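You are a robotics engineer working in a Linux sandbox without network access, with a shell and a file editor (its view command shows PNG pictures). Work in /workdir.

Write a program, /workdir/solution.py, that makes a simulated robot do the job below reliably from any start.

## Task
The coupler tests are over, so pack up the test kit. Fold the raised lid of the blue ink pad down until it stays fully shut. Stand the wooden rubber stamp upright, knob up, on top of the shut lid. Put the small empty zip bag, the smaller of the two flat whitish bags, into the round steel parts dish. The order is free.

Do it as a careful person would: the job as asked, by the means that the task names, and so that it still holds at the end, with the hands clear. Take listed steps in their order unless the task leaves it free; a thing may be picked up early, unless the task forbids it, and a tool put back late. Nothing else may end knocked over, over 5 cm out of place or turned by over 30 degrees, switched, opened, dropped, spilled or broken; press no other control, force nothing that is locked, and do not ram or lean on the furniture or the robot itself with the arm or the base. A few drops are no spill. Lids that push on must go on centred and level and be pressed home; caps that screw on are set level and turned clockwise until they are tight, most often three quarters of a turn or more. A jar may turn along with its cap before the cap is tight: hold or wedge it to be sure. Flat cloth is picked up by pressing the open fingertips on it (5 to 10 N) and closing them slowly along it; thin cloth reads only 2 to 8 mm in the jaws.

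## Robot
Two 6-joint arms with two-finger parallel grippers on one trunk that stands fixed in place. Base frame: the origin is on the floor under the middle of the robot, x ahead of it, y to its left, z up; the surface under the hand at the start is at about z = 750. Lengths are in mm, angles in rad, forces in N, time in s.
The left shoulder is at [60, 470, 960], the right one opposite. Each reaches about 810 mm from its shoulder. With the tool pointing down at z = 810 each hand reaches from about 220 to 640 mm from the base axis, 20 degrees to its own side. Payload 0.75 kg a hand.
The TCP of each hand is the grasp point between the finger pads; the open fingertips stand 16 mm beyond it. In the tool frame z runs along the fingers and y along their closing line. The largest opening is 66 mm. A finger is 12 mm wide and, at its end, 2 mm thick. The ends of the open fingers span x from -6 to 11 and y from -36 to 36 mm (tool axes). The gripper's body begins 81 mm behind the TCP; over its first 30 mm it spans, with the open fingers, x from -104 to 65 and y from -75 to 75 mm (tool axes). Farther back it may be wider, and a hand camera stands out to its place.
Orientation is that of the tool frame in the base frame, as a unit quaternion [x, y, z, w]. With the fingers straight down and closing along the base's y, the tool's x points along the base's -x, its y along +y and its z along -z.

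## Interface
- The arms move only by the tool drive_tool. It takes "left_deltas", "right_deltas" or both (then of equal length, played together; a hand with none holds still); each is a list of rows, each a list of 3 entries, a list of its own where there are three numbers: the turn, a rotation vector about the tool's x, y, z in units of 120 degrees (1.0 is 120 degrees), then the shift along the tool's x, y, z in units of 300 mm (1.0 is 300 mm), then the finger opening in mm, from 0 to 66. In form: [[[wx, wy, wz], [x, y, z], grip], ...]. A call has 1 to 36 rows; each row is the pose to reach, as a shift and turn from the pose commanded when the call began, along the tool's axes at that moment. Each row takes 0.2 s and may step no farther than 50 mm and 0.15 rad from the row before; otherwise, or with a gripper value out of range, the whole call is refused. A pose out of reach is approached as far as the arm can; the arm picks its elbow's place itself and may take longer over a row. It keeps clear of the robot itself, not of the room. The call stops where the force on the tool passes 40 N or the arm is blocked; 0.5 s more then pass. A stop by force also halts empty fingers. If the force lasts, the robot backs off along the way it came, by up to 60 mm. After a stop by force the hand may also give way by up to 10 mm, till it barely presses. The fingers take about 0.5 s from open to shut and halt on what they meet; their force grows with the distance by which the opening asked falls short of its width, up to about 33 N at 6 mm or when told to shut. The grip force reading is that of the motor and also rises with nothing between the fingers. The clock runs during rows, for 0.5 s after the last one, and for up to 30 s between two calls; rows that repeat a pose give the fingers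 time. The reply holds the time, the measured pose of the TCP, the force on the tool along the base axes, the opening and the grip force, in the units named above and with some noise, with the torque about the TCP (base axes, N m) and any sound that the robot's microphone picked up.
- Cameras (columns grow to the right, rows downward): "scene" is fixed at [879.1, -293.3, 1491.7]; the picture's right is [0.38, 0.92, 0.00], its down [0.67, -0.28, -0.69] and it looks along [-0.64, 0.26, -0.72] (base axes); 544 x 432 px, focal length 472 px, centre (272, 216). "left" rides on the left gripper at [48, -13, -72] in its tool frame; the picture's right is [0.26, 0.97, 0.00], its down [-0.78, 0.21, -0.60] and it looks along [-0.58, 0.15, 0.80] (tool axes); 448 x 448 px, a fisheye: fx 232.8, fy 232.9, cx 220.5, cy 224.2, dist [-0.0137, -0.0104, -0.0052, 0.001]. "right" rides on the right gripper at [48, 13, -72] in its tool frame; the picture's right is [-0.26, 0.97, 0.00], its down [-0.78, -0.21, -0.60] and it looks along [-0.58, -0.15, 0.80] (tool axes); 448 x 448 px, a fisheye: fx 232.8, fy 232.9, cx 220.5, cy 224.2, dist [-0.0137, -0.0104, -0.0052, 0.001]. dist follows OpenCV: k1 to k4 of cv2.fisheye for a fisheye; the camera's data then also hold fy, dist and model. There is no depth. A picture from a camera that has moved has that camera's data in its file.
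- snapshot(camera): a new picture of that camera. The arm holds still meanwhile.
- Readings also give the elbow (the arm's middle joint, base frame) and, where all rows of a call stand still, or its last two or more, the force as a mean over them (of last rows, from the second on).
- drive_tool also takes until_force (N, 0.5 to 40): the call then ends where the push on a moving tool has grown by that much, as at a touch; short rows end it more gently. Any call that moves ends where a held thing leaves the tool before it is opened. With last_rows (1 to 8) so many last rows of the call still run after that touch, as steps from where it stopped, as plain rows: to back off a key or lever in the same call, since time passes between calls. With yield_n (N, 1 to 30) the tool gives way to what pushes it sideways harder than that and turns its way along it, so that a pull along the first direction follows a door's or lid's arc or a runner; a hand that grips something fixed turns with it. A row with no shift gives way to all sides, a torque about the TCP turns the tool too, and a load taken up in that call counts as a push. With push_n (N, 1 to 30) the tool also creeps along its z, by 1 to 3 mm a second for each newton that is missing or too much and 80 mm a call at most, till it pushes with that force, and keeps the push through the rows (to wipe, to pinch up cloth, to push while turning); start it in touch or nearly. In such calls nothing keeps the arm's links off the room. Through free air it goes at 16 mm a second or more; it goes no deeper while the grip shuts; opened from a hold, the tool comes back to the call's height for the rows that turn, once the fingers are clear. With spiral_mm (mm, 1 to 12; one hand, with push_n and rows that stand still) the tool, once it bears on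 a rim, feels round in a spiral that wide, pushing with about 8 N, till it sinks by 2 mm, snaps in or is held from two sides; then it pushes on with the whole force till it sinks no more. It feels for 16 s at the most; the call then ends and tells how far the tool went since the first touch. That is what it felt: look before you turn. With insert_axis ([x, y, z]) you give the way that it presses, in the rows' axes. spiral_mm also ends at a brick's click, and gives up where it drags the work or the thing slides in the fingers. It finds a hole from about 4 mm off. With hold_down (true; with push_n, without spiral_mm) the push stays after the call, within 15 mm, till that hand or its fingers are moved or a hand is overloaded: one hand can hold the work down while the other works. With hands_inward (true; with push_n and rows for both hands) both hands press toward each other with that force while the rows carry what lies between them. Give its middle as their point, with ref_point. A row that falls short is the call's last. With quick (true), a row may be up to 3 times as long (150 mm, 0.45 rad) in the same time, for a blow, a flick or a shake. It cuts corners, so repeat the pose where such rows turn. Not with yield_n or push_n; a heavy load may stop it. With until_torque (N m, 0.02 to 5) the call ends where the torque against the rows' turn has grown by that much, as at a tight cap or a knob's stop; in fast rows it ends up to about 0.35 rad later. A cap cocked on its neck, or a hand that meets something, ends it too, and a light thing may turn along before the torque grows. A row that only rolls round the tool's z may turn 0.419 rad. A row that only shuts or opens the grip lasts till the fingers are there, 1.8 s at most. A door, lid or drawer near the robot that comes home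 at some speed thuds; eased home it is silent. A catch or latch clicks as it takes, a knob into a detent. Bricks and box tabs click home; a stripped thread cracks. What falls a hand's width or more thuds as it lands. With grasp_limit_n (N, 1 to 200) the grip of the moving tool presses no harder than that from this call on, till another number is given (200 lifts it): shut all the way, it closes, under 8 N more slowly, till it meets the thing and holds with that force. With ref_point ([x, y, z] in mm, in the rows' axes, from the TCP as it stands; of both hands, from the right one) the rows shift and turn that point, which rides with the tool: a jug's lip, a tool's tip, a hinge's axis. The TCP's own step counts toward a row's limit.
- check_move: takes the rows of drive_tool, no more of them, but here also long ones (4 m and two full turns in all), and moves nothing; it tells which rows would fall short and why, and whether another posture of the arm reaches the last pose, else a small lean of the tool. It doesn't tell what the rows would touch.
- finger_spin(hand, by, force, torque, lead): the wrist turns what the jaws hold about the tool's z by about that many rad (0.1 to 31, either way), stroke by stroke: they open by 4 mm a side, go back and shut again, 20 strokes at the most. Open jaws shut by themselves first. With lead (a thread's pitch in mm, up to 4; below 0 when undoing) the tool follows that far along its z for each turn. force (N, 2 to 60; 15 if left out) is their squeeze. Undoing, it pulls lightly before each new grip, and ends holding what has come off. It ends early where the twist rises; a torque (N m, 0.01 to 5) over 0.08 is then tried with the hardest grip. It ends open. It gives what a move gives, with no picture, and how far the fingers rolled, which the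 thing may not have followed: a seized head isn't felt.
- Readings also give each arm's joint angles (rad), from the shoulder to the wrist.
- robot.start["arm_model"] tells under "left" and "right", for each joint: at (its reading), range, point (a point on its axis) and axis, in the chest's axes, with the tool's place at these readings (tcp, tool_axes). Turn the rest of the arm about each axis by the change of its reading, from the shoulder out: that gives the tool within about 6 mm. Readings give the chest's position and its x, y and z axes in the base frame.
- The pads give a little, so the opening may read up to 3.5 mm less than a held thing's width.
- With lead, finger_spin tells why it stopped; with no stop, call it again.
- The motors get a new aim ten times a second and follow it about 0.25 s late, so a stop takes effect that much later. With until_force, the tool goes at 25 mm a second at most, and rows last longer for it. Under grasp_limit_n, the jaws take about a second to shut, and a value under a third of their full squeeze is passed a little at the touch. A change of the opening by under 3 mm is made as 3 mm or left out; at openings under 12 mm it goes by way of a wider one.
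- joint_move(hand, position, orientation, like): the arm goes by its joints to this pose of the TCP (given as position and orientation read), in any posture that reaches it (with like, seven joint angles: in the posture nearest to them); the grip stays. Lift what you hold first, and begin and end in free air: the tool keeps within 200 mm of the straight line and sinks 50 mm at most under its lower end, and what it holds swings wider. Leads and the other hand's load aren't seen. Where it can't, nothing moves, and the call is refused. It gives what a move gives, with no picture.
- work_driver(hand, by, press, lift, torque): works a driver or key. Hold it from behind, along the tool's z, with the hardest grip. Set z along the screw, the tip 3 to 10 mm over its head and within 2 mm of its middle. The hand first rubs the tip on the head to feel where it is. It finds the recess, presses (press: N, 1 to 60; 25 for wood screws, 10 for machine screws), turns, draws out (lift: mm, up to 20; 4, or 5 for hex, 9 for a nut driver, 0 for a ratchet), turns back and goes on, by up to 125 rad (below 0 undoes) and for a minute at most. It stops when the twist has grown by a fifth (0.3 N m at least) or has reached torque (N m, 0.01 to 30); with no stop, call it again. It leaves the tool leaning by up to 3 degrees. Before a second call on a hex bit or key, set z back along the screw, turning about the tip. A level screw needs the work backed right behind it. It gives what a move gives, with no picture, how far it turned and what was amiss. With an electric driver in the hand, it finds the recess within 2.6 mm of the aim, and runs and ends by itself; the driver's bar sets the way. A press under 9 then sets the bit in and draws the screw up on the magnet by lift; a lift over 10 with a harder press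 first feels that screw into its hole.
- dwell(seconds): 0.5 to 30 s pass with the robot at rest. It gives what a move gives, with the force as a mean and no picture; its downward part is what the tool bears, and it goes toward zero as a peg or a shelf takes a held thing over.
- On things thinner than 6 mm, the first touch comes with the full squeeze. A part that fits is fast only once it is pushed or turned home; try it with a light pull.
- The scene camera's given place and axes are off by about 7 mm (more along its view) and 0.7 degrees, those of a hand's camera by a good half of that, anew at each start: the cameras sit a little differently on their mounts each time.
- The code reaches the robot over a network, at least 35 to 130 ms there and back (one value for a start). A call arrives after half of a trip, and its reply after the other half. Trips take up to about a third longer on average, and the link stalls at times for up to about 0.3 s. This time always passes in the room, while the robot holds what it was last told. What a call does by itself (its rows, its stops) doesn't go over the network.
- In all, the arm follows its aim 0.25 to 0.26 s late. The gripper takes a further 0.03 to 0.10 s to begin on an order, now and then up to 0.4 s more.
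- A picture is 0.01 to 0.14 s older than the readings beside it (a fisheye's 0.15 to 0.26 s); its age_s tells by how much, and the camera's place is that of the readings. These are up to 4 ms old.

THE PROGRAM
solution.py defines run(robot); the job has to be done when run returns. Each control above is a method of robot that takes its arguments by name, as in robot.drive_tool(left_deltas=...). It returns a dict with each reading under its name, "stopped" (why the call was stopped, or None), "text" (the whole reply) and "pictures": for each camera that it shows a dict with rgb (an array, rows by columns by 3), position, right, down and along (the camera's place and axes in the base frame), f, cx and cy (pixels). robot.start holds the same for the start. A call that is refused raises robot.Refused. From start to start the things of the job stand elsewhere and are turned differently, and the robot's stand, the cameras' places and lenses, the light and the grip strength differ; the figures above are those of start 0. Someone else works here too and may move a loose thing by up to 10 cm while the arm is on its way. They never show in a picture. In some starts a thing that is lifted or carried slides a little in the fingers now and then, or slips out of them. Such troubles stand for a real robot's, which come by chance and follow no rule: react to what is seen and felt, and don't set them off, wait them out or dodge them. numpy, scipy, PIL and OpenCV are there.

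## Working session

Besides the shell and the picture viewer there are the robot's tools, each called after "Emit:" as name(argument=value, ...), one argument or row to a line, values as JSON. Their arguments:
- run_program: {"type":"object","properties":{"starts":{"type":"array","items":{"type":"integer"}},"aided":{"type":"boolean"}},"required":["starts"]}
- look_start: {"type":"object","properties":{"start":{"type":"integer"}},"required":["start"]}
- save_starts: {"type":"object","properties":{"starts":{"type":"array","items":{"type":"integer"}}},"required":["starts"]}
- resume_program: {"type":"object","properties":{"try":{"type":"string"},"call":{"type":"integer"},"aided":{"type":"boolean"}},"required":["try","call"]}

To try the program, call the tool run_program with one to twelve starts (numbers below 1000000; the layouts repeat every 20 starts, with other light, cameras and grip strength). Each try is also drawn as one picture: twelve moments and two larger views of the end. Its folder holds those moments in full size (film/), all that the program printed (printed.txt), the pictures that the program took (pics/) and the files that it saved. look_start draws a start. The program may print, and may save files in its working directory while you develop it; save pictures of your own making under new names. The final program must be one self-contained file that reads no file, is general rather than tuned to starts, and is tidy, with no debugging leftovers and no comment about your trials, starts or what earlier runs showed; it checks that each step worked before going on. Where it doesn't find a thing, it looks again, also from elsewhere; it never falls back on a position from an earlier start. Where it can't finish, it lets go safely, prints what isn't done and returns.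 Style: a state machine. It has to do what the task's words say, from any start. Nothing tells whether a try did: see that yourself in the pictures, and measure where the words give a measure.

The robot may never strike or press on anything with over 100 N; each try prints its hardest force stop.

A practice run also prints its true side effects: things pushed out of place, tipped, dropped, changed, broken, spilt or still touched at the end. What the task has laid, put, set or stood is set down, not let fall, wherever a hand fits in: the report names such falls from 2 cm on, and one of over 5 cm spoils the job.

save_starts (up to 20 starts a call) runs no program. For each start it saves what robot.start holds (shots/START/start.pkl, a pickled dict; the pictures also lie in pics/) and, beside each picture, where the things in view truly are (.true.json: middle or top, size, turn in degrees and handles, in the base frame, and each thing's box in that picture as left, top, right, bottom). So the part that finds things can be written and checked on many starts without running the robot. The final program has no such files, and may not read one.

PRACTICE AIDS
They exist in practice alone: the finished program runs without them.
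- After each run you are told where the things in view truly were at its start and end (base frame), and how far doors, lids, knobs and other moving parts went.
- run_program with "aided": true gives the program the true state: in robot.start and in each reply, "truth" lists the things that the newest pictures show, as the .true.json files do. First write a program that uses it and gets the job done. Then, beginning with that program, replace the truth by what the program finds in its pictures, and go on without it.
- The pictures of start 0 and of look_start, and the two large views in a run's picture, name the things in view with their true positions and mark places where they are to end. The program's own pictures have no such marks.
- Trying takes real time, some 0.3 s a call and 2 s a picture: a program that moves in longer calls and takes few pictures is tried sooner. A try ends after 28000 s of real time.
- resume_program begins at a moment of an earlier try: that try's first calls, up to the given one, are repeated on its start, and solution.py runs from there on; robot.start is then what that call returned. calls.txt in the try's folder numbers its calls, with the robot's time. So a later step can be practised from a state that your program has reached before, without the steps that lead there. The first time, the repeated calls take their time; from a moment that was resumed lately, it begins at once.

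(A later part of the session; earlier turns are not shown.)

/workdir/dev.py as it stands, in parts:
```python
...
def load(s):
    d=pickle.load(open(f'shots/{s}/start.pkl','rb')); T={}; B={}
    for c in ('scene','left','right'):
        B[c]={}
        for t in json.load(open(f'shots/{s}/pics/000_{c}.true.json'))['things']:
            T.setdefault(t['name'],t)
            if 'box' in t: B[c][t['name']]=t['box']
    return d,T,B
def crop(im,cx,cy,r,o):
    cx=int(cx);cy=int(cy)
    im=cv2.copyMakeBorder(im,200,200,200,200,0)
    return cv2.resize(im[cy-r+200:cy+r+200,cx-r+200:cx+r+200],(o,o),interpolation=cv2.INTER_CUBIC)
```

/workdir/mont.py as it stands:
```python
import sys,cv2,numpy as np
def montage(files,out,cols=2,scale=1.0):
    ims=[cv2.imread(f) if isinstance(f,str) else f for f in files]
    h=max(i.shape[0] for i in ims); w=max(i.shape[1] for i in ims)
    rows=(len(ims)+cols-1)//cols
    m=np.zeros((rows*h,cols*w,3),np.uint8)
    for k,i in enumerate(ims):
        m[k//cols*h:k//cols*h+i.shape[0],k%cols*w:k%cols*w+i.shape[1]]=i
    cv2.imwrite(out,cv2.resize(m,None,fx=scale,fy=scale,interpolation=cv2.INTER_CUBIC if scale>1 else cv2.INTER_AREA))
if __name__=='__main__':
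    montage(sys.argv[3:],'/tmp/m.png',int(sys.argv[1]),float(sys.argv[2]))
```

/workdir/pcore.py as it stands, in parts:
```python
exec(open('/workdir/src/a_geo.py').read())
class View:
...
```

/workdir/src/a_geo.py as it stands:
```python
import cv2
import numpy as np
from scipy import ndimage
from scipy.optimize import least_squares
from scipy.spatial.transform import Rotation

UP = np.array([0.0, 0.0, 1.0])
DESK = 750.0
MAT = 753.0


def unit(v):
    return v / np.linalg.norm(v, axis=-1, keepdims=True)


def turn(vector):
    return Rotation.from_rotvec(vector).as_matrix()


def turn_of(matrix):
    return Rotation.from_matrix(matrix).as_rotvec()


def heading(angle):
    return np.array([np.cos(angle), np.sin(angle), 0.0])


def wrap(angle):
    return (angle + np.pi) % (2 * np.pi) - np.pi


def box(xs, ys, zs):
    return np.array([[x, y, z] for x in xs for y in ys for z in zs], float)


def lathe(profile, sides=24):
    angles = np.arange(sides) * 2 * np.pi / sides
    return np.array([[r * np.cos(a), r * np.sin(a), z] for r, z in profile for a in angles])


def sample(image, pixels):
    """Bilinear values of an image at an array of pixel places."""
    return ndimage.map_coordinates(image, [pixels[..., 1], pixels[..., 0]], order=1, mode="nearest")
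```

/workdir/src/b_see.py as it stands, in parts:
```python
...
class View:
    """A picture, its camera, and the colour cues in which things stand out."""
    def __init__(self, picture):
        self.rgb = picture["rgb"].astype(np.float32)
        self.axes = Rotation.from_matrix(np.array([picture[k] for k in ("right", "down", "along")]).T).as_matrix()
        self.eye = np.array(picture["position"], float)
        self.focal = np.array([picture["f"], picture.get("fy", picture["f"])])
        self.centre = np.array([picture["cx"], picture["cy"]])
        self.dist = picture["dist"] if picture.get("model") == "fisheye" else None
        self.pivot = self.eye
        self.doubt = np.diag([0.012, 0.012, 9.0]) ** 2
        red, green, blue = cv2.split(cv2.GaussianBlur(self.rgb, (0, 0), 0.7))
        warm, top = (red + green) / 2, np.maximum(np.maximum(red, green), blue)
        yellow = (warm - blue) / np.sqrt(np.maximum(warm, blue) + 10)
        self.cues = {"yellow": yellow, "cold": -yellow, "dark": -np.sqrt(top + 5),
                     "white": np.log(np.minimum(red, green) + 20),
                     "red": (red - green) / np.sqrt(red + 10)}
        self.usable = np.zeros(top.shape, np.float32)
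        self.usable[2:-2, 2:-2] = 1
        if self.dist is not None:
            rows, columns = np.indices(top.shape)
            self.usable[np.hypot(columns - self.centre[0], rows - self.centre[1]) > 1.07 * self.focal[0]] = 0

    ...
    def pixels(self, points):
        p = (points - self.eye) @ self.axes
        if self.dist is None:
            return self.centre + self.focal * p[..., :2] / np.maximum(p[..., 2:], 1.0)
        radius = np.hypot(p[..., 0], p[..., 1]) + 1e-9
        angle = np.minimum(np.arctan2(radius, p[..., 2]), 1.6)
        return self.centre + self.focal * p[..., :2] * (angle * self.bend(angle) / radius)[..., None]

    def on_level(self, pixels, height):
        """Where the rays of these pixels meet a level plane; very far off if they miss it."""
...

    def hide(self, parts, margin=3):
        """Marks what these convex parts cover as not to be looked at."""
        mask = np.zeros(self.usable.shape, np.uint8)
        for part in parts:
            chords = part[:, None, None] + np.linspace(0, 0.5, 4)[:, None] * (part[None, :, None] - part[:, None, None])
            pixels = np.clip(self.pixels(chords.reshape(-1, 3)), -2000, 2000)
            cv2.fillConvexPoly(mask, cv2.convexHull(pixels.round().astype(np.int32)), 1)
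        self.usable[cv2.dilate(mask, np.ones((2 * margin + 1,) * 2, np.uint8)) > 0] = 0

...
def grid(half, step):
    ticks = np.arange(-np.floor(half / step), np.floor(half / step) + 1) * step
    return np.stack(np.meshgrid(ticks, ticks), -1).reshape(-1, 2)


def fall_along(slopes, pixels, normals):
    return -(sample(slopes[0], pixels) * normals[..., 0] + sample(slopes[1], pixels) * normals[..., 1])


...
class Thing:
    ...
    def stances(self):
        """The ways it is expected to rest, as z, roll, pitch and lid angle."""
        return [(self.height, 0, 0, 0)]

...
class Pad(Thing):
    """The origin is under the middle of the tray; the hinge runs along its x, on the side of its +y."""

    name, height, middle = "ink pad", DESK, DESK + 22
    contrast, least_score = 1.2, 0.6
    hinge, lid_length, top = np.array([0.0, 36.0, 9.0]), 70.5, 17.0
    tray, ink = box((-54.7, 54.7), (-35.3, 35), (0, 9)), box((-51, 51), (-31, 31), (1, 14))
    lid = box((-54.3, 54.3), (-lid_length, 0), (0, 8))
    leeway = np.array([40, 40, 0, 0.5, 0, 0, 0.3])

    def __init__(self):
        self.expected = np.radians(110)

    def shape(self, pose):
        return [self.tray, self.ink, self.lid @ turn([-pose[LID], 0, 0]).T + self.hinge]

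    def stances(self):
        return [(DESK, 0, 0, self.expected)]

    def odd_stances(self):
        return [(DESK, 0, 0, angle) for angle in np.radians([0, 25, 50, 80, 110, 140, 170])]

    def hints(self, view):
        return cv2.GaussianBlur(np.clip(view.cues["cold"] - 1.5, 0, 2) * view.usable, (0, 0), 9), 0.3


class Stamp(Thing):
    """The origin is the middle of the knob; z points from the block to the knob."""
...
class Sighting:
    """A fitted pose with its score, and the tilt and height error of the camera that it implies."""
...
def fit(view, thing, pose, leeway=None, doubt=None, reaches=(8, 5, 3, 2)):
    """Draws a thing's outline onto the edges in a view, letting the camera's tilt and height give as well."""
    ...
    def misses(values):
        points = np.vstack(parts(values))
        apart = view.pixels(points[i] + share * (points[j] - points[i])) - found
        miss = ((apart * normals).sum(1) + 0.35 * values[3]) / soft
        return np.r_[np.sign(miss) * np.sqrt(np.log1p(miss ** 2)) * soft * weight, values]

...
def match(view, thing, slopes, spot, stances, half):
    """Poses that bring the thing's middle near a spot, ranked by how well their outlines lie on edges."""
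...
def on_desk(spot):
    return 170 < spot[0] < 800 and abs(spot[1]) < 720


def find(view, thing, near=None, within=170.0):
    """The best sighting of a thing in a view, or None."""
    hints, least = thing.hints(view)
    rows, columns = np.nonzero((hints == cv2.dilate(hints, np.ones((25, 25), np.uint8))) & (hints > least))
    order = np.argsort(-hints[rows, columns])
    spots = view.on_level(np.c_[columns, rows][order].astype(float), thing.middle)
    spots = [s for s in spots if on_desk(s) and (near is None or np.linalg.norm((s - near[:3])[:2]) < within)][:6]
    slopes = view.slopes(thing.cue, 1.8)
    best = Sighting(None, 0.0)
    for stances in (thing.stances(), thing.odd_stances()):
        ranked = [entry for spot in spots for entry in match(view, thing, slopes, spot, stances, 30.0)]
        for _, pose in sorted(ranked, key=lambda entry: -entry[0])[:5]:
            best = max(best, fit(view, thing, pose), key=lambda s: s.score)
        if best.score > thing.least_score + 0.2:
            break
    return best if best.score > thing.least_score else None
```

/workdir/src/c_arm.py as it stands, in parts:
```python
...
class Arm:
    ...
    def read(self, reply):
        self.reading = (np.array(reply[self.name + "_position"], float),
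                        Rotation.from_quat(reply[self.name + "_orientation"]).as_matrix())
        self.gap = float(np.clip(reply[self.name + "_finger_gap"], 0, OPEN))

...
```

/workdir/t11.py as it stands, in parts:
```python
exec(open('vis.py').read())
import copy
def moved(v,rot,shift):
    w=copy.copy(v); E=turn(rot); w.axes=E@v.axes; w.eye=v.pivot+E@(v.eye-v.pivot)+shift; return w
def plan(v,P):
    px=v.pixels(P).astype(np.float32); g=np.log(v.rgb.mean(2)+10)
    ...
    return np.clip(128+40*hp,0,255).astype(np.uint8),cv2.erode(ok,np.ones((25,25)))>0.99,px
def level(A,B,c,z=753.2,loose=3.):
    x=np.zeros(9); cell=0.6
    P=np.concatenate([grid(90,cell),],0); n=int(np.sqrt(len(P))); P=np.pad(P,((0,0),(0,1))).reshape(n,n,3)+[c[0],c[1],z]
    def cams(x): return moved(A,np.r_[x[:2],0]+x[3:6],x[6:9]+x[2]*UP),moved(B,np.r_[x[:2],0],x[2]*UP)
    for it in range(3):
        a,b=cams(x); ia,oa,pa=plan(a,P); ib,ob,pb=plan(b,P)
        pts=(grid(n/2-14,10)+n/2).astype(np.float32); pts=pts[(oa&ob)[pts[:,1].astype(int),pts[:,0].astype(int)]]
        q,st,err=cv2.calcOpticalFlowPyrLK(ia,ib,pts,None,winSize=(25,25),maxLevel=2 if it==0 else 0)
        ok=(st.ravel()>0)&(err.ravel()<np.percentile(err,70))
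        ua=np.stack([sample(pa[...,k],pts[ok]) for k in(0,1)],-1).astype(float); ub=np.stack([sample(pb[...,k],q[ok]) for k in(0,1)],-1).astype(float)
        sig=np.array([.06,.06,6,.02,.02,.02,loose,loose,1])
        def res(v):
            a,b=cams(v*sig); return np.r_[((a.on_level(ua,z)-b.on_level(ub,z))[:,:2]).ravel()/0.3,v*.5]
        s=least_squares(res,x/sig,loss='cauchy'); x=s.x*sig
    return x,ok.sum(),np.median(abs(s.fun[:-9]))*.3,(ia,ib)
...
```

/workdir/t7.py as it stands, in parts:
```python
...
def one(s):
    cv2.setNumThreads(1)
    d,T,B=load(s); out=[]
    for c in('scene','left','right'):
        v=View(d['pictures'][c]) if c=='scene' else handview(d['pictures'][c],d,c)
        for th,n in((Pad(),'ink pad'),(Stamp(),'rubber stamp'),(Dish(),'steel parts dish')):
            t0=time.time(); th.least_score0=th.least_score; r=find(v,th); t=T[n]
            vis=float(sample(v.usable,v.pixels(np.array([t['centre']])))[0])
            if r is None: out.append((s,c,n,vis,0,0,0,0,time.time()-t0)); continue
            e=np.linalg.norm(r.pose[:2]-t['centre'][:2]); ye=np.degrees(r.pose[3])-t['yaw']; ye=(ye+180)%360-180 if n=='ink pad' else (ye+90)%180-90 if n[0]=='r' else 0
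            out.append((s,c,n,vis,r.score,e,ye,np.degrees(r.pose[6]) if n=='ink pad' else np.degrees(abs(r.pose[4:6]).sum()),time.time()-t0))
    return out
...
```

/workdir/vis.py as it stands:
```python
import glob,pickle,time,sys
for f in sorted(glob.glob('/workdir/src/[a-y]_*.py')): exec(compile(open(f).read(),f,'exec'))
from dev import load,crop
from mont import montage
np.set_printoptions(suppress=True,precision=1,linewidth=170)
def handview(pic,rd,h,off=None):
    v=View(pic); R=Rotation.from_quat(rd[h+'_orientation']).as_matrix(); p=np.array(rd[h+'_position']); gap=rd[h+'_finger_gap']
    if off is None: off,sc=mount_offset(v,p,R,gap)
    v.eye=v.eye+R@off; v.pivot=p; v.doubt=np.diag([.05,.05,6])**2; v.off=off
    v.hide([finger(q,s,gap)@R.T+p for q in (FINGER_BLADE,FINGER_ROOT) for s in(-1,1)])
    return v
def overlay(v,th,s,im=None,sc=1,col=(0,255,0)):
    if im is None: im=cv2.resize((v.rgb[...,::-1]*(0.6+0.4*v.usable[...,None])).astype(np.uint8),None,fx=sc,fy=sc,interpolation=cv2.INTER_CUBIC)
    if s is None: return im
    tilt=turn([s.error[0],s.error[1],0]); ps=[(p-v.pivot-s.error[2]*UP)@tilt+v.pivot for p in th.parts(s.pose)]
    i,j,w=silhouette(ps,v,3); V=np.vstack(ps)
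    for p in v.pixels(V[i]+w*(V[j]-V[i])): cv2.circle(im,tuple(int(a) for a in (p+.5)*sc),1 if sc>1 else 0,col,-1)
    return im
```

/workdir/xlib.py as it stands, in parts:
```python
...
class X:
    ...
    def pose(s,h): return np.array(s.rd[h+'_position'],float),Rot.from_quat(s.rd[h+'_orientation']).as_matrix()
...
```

```bash
cd /workdir && python3 - <<'EOF'
s=open('t11.py').read()
s=s.replace("return np.r_[((a.on_level(ua,z)-b.on_level(ub,z))[:,:2]).ravel()/0.3,v*.5]","m=(a.pixels(b.on_level(ub,z))-ua).ravel()/soft; return np.r_[np.sign(m)*np.sqrt(np.log1p(m*m)),v]")
s=s.replace("s=least_squares(res,x/sig,loss='cauchy')","soft=(1,.4,.3)[it]; s=least_squares(res,x/sig)")
s=s.replace("ims+=im","ims+=[cv2.cvtColor(i,8) for i in im]")
s=s.replace("sig=np.array([.06,.06,6,.02,.02,.02,loose,loose,1])","sig=np.array([.06,.06,6,.01,.01,.01,loose,loose,.7])").replace("loose=3.","loose=1.5")
open('t11.py','w').write(s)
EOF
python3 t11.py 009_start2 009_start13 009_start26
```

```text
009_start2
4 [ 595.6 -110.9  817.7] 383 0.08 tilt [2.1 4. ] dz -1.2 drot [-0.   0.1  0.1] dt [ 1.5 -1.7  0. ] slope 4.1
9 [ 614.5 -101.7  782.4] 290 0.1 tilt [2.4 4. ] dz -0.2 drot [-0.   0.1 -0.1] dt [ 1.1 -2.  -0. ] slope 4.5
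19 [619.6 -98.6 774.2] 259 0.12 tilt [2.4 5.7] dz -0.3 drot [-0.   0.1 -0. ] dt [ 0.7 -0.1  0.1] slope 5.5
37 [ 586.2 -101.6  816.3] 379 0.07 tilt [1.8 3.8] dz -0.8 drot [-0.1  0.   0.1] dt [ 0.8 -1.2  0. ] slope 4.2
39 [603.9 -87.4 782.9] 291 0.12 tilt [2.5 4.5] dz -0.7 drot [ 0.1  0.1 -0.1] dt [ 2.4 -1.5  0.1] slope 5.2
51 [606.3 -86.3 774.4] 272 0.13 tilt [0.7 3.6] dz 0.7 drot [-0.3 -0.1  0. ] dt [-0.3  0.1 -0.1] slope 3.1
009_start13
4 [ 640.4 -162.9  817.6] 439 0.07 tilt [ 0.5 -2.2] dz 4.6 drot [-0.1  0.1  0. ] dt [0.3 1.5 0. ] slope -0.3
6 [ 663.3 -150.6  785.9] 345 0.1 tilt [ 0.7 -1.6] dz 5.7 drot [0.1 0.1 0.1] dt [1.  0.7 0. ] slope 0.2
15 [ 665.8 -150.1  768. ] 275 0.17 tilt [-0.6 -1.8] dz 4.9 drot [-0.5  0.  -0. ] dt [-0.   0.6 -0.2] slope -1.1
009_start26
4 [ 605.3 -158.1  821.4] 388 0.07 tilt [-2.  -2.8] dz 0.9 drot [-0.1  0.  -0.2] dt [-0.3  1.5  0. ] slope -3.3
9 [ 617.4 -148.5  785.7] 297 0.1 tilt [-1.7 -2.9] dz 2.0 drot [0.1 0.1 0. ] dt [-0.3  0.2 -0.1] slope -3.1
18 [ 618.7 -148.5  770.7] 246 0.13 tilt [-1.5 -2.3] dz 2.1 drot [ 0.1  0.1 -0.1] dt [ 0.5 -0.2 -0.1] slope -2.6
36 [ 600.7 -170.3  818.9] 376 0.06 tilt [-1.9 -2.9] dz 0.6 drot [-0.1 -0.  -0.2] dt [-0.5  0.9 -0. ] slope -3.2
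41 [ 609.  -162.3  777.6] 271 0.09 tilt [-1.7 -2.8] dz 1.4 drot [-0.1 -0.  -0. ] dt [-0.4  0.5 -0. ] slope -2.9
53 [ 611.6 -161.   770.4] 254 0.09 tilt [-4.6 -2.4] dz 3.4 drot [-0.4  0.1 -0.1] dt [ 0.9  0.4 -0.4] slope -5.4
```

View /tmp/m.png

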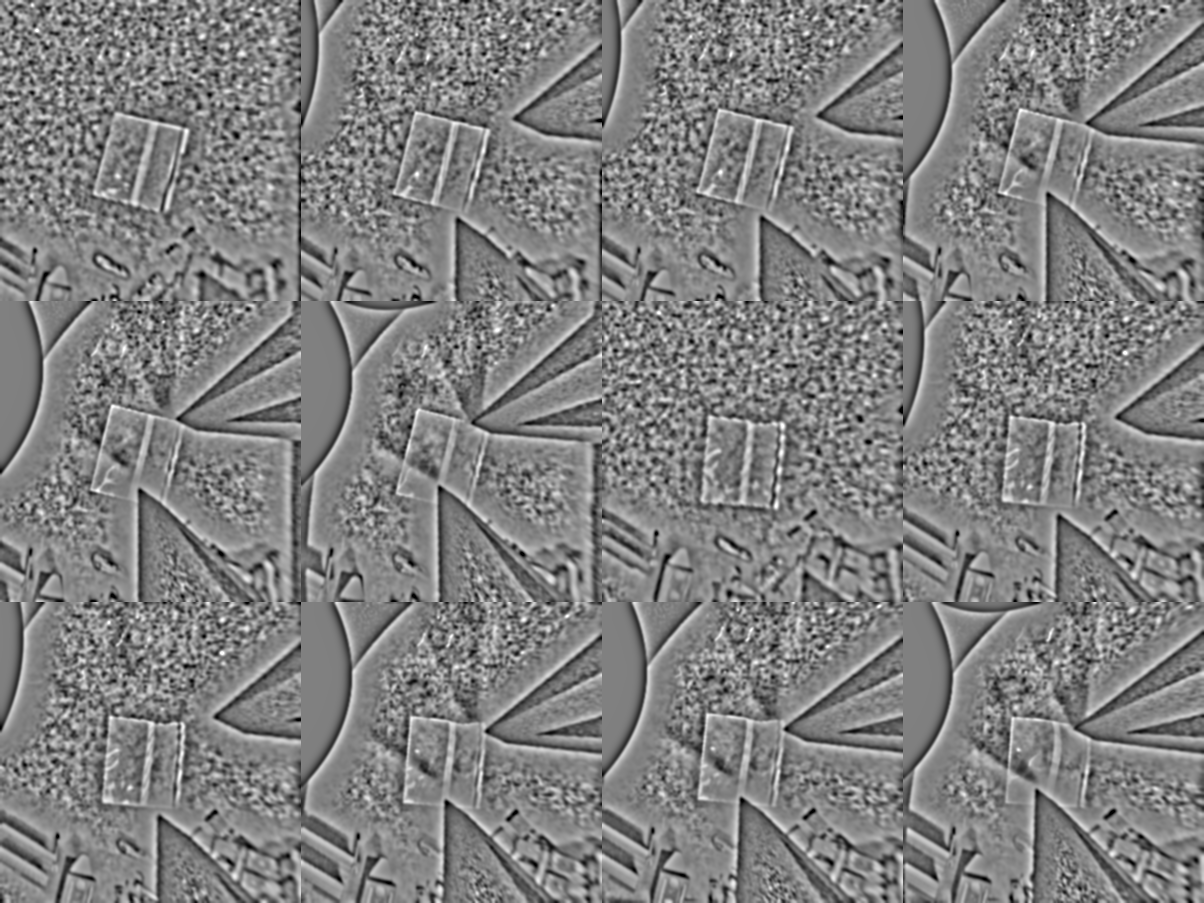

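```bash
cd /workdir && python3 - <<'EOF'
s=open('src/b_see.py').read()
s=s.replace('''"red": (red - green) / np.sqrt(red + 10)}''','''"red": (red - green - np.maximum(green - blue, 0)) / np.sqrt(red + 10)}''')
s=s.replace('''    def hide(self, parts, margin=3):''','''    def shifted(self, tilt, shift):
        """The same picture with its camera turned about the pivot and shifted."""
        other = copy.copy(self)
        other.axes, other.pivot = turn(tilt) @ self.axes, self.pivot + shift
        other.eye = other.pivot + turn(tilt) @ (self.eye - self.pivot)
        return other

    def plan(self, cue, places, fine, coarse):
        """A cue seen from above on a map of places, less its wider surroundings (in cells); and where it is seen."""
        pixels = self.pixels(places)
        seen = (sample(self.usable, pixels) > 0.99).astype(np.float32)
        values = sample(self.cues[cue], pixels) * seen
        near, wide = (cv2.GaussianBlur(values, (0, 0), s) / (cv2.GaussianBlur(seen, (0, 0), s) + 1e-6)
                      for s in (fine, coarse))
        return (near - wide) * seen, seen

    def hide(self, parts, margin=3):''')
s=s.replace('''def fall_along(''','''def chart(middle, half, cell):
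    """A square map of level places about a point, with x along its columns and y along its rows."""
    flat = grid(half, cell)
    return (np.pad(flat, ((0, 0), (0, 1))) + middle).reshape(-1, math.isqrt(len(flat)), 3)


def robust(misses):
    return np.sign(misses) * np.sqrt(np.log1p(misses ** 2))


def level(before, view, spot):
    """Tilt and height error of a hand camera, from how the desk's grain moved between two pictures; or None."""
    places = chart(spot, 90, 0.6)
    spread = np.array([0.06, 0.06, 6, 0.01, 0.01, 0.01, 1.5, 1.5, 0.7])

    def cameras(values):
        error = values * spread
        tilt, rise = np.r_[error[:2], 0], error[2] * UP
        return before.shifted(tilt + error[3:6], rise + error[6:]), view.shifted(tilt, rise)

    def misses(values):
        first, second = cameras(values)
        return np.r_[robust((first.pixels(second.on_level(now, spot[2])) - then).ravel() / soft), values]

    values = np.zeros(9)
    for soft, levels in ((1.0, 2), (0.4, 0), (0.3, 0)):
        pair, grains, both = cameras(values), [], 1
        for camera in pair:
            grain, seen = camera.plan("white", places, 1.0, 5.0)
            grain /= np.sqrt(cv2.GaussianBlur(grain ** 2, (0, 0), 10)) + 0.003
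            grains.append(np.clip(128 + 40 * grain, 0, 255).astype(np.uint8))
            both = both * cv2.erode(seen, np.ones((25, 25), np.uint8))
        marks = cv2.goodFeaturesToTrack(grains[0], 450, 0.1, 9, mask=both.astype(np.uint8), blockSize=15)
        if marks is None or len(marks) < 60:
            return None
        moved, _, unlike = cv2.calcOpticalFlowPyrLK(*grains, marks, None, winSize=(25, 25), maxLevel=levels)
        good = unlike.ravel() <= np.percentile(unlike, 70)
        then, now = (camera.pixels(places[0, 0] + 0.6 * np.pad(cells[good, 0], ((0, 0), (0, 1))))
                     for camera, cells in zip(pair, (marks, moved)))
        result = least_squares(misses, values)
        values = result.x
    return (values * spread)[:3] if np.median(np.abs(result.fun)) < 0.6 else None


def fall_along(''')
s=s.replace("np.sign(miss) * np.sqrt(np.log1p(miss ** 2)) * soft","robust(miss) * soft")
s=s.replace('''    lid = box((-54.3, 54.3), (-lid_length, 0), (0, 8))''','''    lid, knuckle = box((-54.3, 54.3), (-lid_length, 0), (0, 8)), box((-53, 53), (30, 39), (5, 13))''')
s=s.replace("return [self.tray, self.ink, self.lid @","return [self.tray, self.ink, self.knuckle, self.lid @")
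i=s.index('def find(view')
s=s[:i]+'''def find(view, thing, stances, near=None, within=170.0):
    """The best sighting of a thing in a view, or None."""
    hints, least = thing.hints(view)
    rows, columns = np.nonzero((hints == cv2.dilate(hints, np.ones((25, 25), np.uint8))) & (hints > least))
    order = np.argsort(-hints[rows, columns])
    spots = view.on_level(np.c_[columns, rows][order].astype(float), thing.middle)
    spots = [s for s in spots if on_desk(s) and (near is None or np.linalg.norm((s - near[:3])[:2]) < within)][:8]
    slopes = view.slopes(thing.cue, 1.8)
    ranked = [entry for spot in spots for entry in match(view, thing, slopes, spot, stances, 30.0)]
    sightings = [fit(view, thing, pose) for _, pose in sorted(ranked, key=lambda entry: -entry[0])[:6]]
    return max((s for s in sightings if s.score > thing.least_score), key=lambda s: s.score, default=None)


class Bag:
    """Clear film with a white rim and a white band; a red stripe runs along the edge on the side of its +x."""

    name, least_score, cell = "zip bag", 0.45, 1.5

    def pattern(self, yaw):
        """How the flat bag looks from above in the white and in the red cue."""
        x, y, _ = np.moveaxis(chart(np.zeros(3), 45, self.cell / 3) @ turn(yaw * UP), -1, 0)
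        outside = np.maximum(np.abs(x) - 22.5, np.abs(y) - 26)
        red = (np.abs(x - 19) < 1.1) & (outside < 0)
        white = (outside < 0) * (1.0 + 0.8 * (outside > -1.2) + 0.9 * (np.abs(x - 2.3) < 2) - 2.5 * red)
        return [(cv2.GaussianBlur(image, (0, 0), 3.5) - cv2.GaussianBlur(image, (0, 0), 15))[::3, ::3]
                for image in (white.astype(np.float32), red.astype(np.float32))], outside[::3, ::3] < 7

    def find_flat(self, view, near, within):
        places = chart(np.r_[near[:2], MAT], within + 40, self.cell)
        plans = [view.plan(cue, places, 0.8, 5.0)[0] for cue in ("white", "red")]
        best = Sighting(None, self.least_score)
        for yaw in np.radians(np.arange(0, 360, 6)):
            patterns, window = self.pattern(yaw)
            scores = 0
            for plan, pattern, floor, share in zip(plans, patterns, (0.008, 0.05), (0.6, 0.4)):
                power = np.maximum(cv2.filter2D(plan ** 2, -1, window.astype(np.float32)), 0)
                power += floor ** 2 * window.sum()
                scores += share * cv2.filter2D(plan, -1, pattern * window) / np.sqrt(power * np.sum(pattern[window] ** 2))
            cell = np.unravel_index(scores.argmax(), scores.shape)
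            if scores[cell] > best.score and on_desk(places[cell]):
                best = Sighting(np.r_[places[cell], yaw, 0, 0, 0], float(scores[cell]))
        return None if best.pose is None else best
'''
open('src/b_see.py','w').write(s)
s=open('src/a_geo.py').read()
s="import copy\nimport math\n\n"+s
open('src/a_geo.py','w').write(s)
s=open('t7.py').read()
s=s.replace("r=find(v,th)","r=find(v,th,th.stances())")
open('t7.py','w').write(s)
EOF
cat > t12.py <<'EOF'
exec(open('vis.py').read())
from multiprocessing import Pool
def one(s):
    cv2.setNumThreads(1)
    d,T,B=load(s); out=[]; c=np.array(T['zip bag']['centre'])
    for cam in('scene','right','left'):
        v=View(d['pictures'][cam]) if cam=='scene' else handview(d['pictures'][cam],d,cam)
        b=Bag(); b.least_score=0.1; t0=time.time()
        r=b.find_flat(v,np.array([480,-100.]),380); t=time.time()-t0
        v.hide([box((-45,45),(-45,45),(0,))+r.pose[:3]]); r2=b.find_flat(v,np.array([480,-100.]),380)
        out.append((s,cam,r.score,np.linalg.norm(r.pose[:2]-c[:2]),np.degrees(r.pose[3]),r2.score,r2.pose[:2],t))
    return out
if __name__=='__main__':
    R=sum(Pool(2).map(one,range(int(sys.argv[1]),int(sys.argv[2]))),[])
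    for cam in('scene','right','left'):
        a=[r for r in R if r[1]==cam]
        print(cam,'good',sorted(round(r[2],2) for r in a if r[3]<70),'\n bad',[(r[0],round(r[2],2)) for r in a if r[3]>=70],'\n second',sorted([(round(r[5],2),r[6].round()) for r in a],key=lambda x:-x[0])[:4],'t',a[0][7])
EOF
export OMP_NUM_THREADS=1; time python3 t7.py 0 40; time python3 t12.py 0 40
```

```text
ink pad scene good 37 scores [63.7 82.2 94.4] err [15.4 23.4 28.7] odd [107.2 109.7 120.5] t 0.4
    missed [15, 25] bad [(39, 0.97, 44, -1, 112)]
ink pad left good 40 scores [75.2 86.1 96. ] err [ 7.9 14.5 18.9] odd [105.9 110.1 118.4] t 0.4
    missed [] bad []
ink pad right good 25 scores [64.7 79.1 93.4] err [11.2 20.9 35.9] odd [108.2 112.5 120.8] t 0.4
    missed [9, 11, 23] bad [(6, 0.7, 28, 84, 101), (14, 0.63, 45, 0, 109), (17, 0.61, 28, 83, 110), (18, 0.62, 16, 179, 114), (34, 0.8, 48, 2, 95)]
rubber stamp scene good 36 scores [64.8 70.1 82.5] err [11.7 23.  32.4] odd [0. 0. 0.] t 0.4
    missed [0, 5, 23, 29] bad []
rubber stamp left good 32 scores [68.5 74.8 83.5] err [11.6 26.1 35.8] odd [0. 0. 0.] t 0.4
    missed [5, 35] bad [(0, 0.81, 47, 0, 0), (15, 0.59, 21, 83, 0), (25, 0.58, 31, 26, 0)]
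rubber stamp right good 35 scores [64.3 76.7 82.8] err [ 9.6 12.7 16.2] odd [0. 0. 0.] t 0.5
    missed [12] bad [(28, 0.57, 320, -29, 0), (34, 0.64, 45, -4, 0)]
steel parts dish scene good 40 scores [50.9 68.3 82.5] err [11.5 21.2 27.5] odd [0. 0. 0.] t 0.3
    missed [] bad []
steel parts dish left good 10 scores [50.3 62.1 80.9] err [13.5 29.  33.8] odd [0. 0. 0.] t 0.4
    missed [32, 33] bad [(8, 0.48, 895, 0, 0), (10, 0.49, 1100, 0, 0), (11, 0.53, 1201, 0, 0), (15, 0.54, 1020, 0, 0), (31, 0.57, 1105, 0, 0)]
steel parts dish right good 40 scores [61.8 75.5 88. ] err [ 8.5 14.2 30.8] odd [0. 0. 0.] t 0.3
    missed [] bad []
scene good [0.47, 0.54, 0.57, 0.58, 0.6, 0.6, 0.61, 0.68, 0.68, 0.7, 0.7, 0.7, 0.71, 0.71, 0.72, 0.75, 0.75, 0.75, 0.75, 0.76, 0.76, 0.76, 0.78, 0.79, 0.79, 0.79, 0.8, 0.81, 0.81, 0.81, 0.81, 0.82, 0.82, 0.82, 0.83, 0.83, 0.84, 0.84, 0.84, 0.85] 
 bad [] 
 second [(0.59, array([670., 300.])), (0.56, array([525., 312.])), (0.54, array([456., 146.])), (0.54, array([180., 114.]))] t 2.4304895401000977
right good [0.4, 0.46, 0.46, 0.48, 0.54, 0.55, 0.55, 0.55, 0.58, 0.58, 0.58, 0.6, 0.6, 0.6, 0.6, 0.61, 0.61, 0.61, 0.61, 0.62, 0.62, 0.63, 0.65, 0.66, 0.67, 0.69, 0.69, 0.69, 0.71, 0.72] 
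 bad [(1, 0.44), (9, 0.46), (17, 0.47), (21, 0.45), (23, 0.5), (26, 0.44), (29, 0.47), (32, 0.42), (34, 0.45), (37, 0.47)] 
 second [(0.51, array([ 249., -126.])), (0.51, array([303.,  62.])), (0.5, array([ 472., -324.])), (0.5, array([ 226., -184.]))] t 2.4957399368286133
left good [] 
 bad [(0, 0.44), (1, 0.5), (2, 0.49), (3, 0.59), (4, 0.55), (5, 0.43), (6, 0.45), (7, 0.43), (8, 0.39), (9, 0.47), (10, 0.52), (11, 0.52), (12, 0.4), (13, 0.51), (14, 0.48), (15, 0.51), (16, 0.54), (17, 0.49), (18, 0.48), (19, 0.5), (20, 0.49), (21, 0.49), (22, 0.45), (23, 0.6), (24, 0.51), (25, 0.49), (26, 0.53), (27, 0.42), (28, 0.4), (29, 0.46), (30, 0.51), (31, 0.53), (32, 0.4), (33, 0.49), (34, 0.5), (35, 0.49), (36, 0.49), (37, 0.49), (38, 0.39), (39, 0.53)] 
 second [(0.53, array([726., 206.])), (0.52, array([794., 302.])), (0.51, array([632., 270.])), (0.5, array([246.,  44.]))] t 2.507232666015625
real	1m11.314s
user	2m15.712s
sys	0m0.975s

real	4m36.815s
user	9m5.386s
sys	0m1.771s
```

```bash
cd /workdir && cat > t13.py <<'EOF'
exec(open('vis.py').read())
ims=[]
for s,c,th,n in [(0,'scene',Stamp(),'rubber stamp'),(23,'scene',Stamp(),'rubber stamp'),(29,'scene',Stamp(),'rubber stamp'),(12,'right',Stamp(),'rubber stamp'),(35,'left',Stamp(),'rubber stamp'),(15,'scene',Pad(),'ink pad'),(25,'scene',Pad(),'ink pad'),(6,'right',Pad(),'ink pad')]:
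    d,T,B=load(s); v=View(d['pictures'][c]) if c=='scene' else handview(d['pictures'][c],d,c)
    t=T[n]; px=v.pixels(np.array(t['centre'])); th.least_score=0.1
    r=find(v,th,th.stances(),np.array(t['centre']),70); h,least=th.hints(v)
    print(s,c,n,r and (r.score,r.pose[:2]-t['centre'][:2],np.degrees(r.pose[3])-t['yaw']),'hint',crop(h,*px,20,40).max(),least)
    ims.append(crop(overlay(v,th,r),*px,45,270)); ims.append(crop(cv2.cvtColor(np.clip(v.cues['yellow']*16+100,0,255).astype(np.uint8),8),*px,45,270))
montage(ims,'/tmp/m.png',4,1)
EOF
python3 t13.py
```

```text
0 scene rubber stamp (0.5078999165229607, array([-10.6,   0.3]), np.float64(183.04526473523353)) hint 2.5945466 0.25
23 scene rubber stamp (0.3409625264547991, array([ -6.7, -56.2]), np.float64(-3.8864157877251273)) hint 2.1630998 0.25
29 scene rubber stamp (0.7165930326308672, array([0.7, 4.6]), np.float64(179.45386082903022)) hint 2.4597733 0.25
12 right rubber stamp (0.5680596247779767, array([21.5,  3.6]), np.float64(1.6673673199085641)) hint 2.573345 0.25
35 left rubber stamp (0.4985983625800669, array([-16.6,   4.5]), np.float64(-5.9998074862376995)) hint 2.150322 0.25
15 scene ink pad (0.5409061395384839, array([-6.3,  6.4]), np.float64(3.8293314158169096)) hint 1.6157 0.3
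25 scene ink pad (0.5289956950699024, array([-19.7,   7.9]), np.float64(360.1130946172442)) hint 1.2442217 0.3
6 right ink pad (0.6956691877082112, array([-24.1, -14.4]), np.float64(84.63828616053243)) hint 1.7747611 0.3
```

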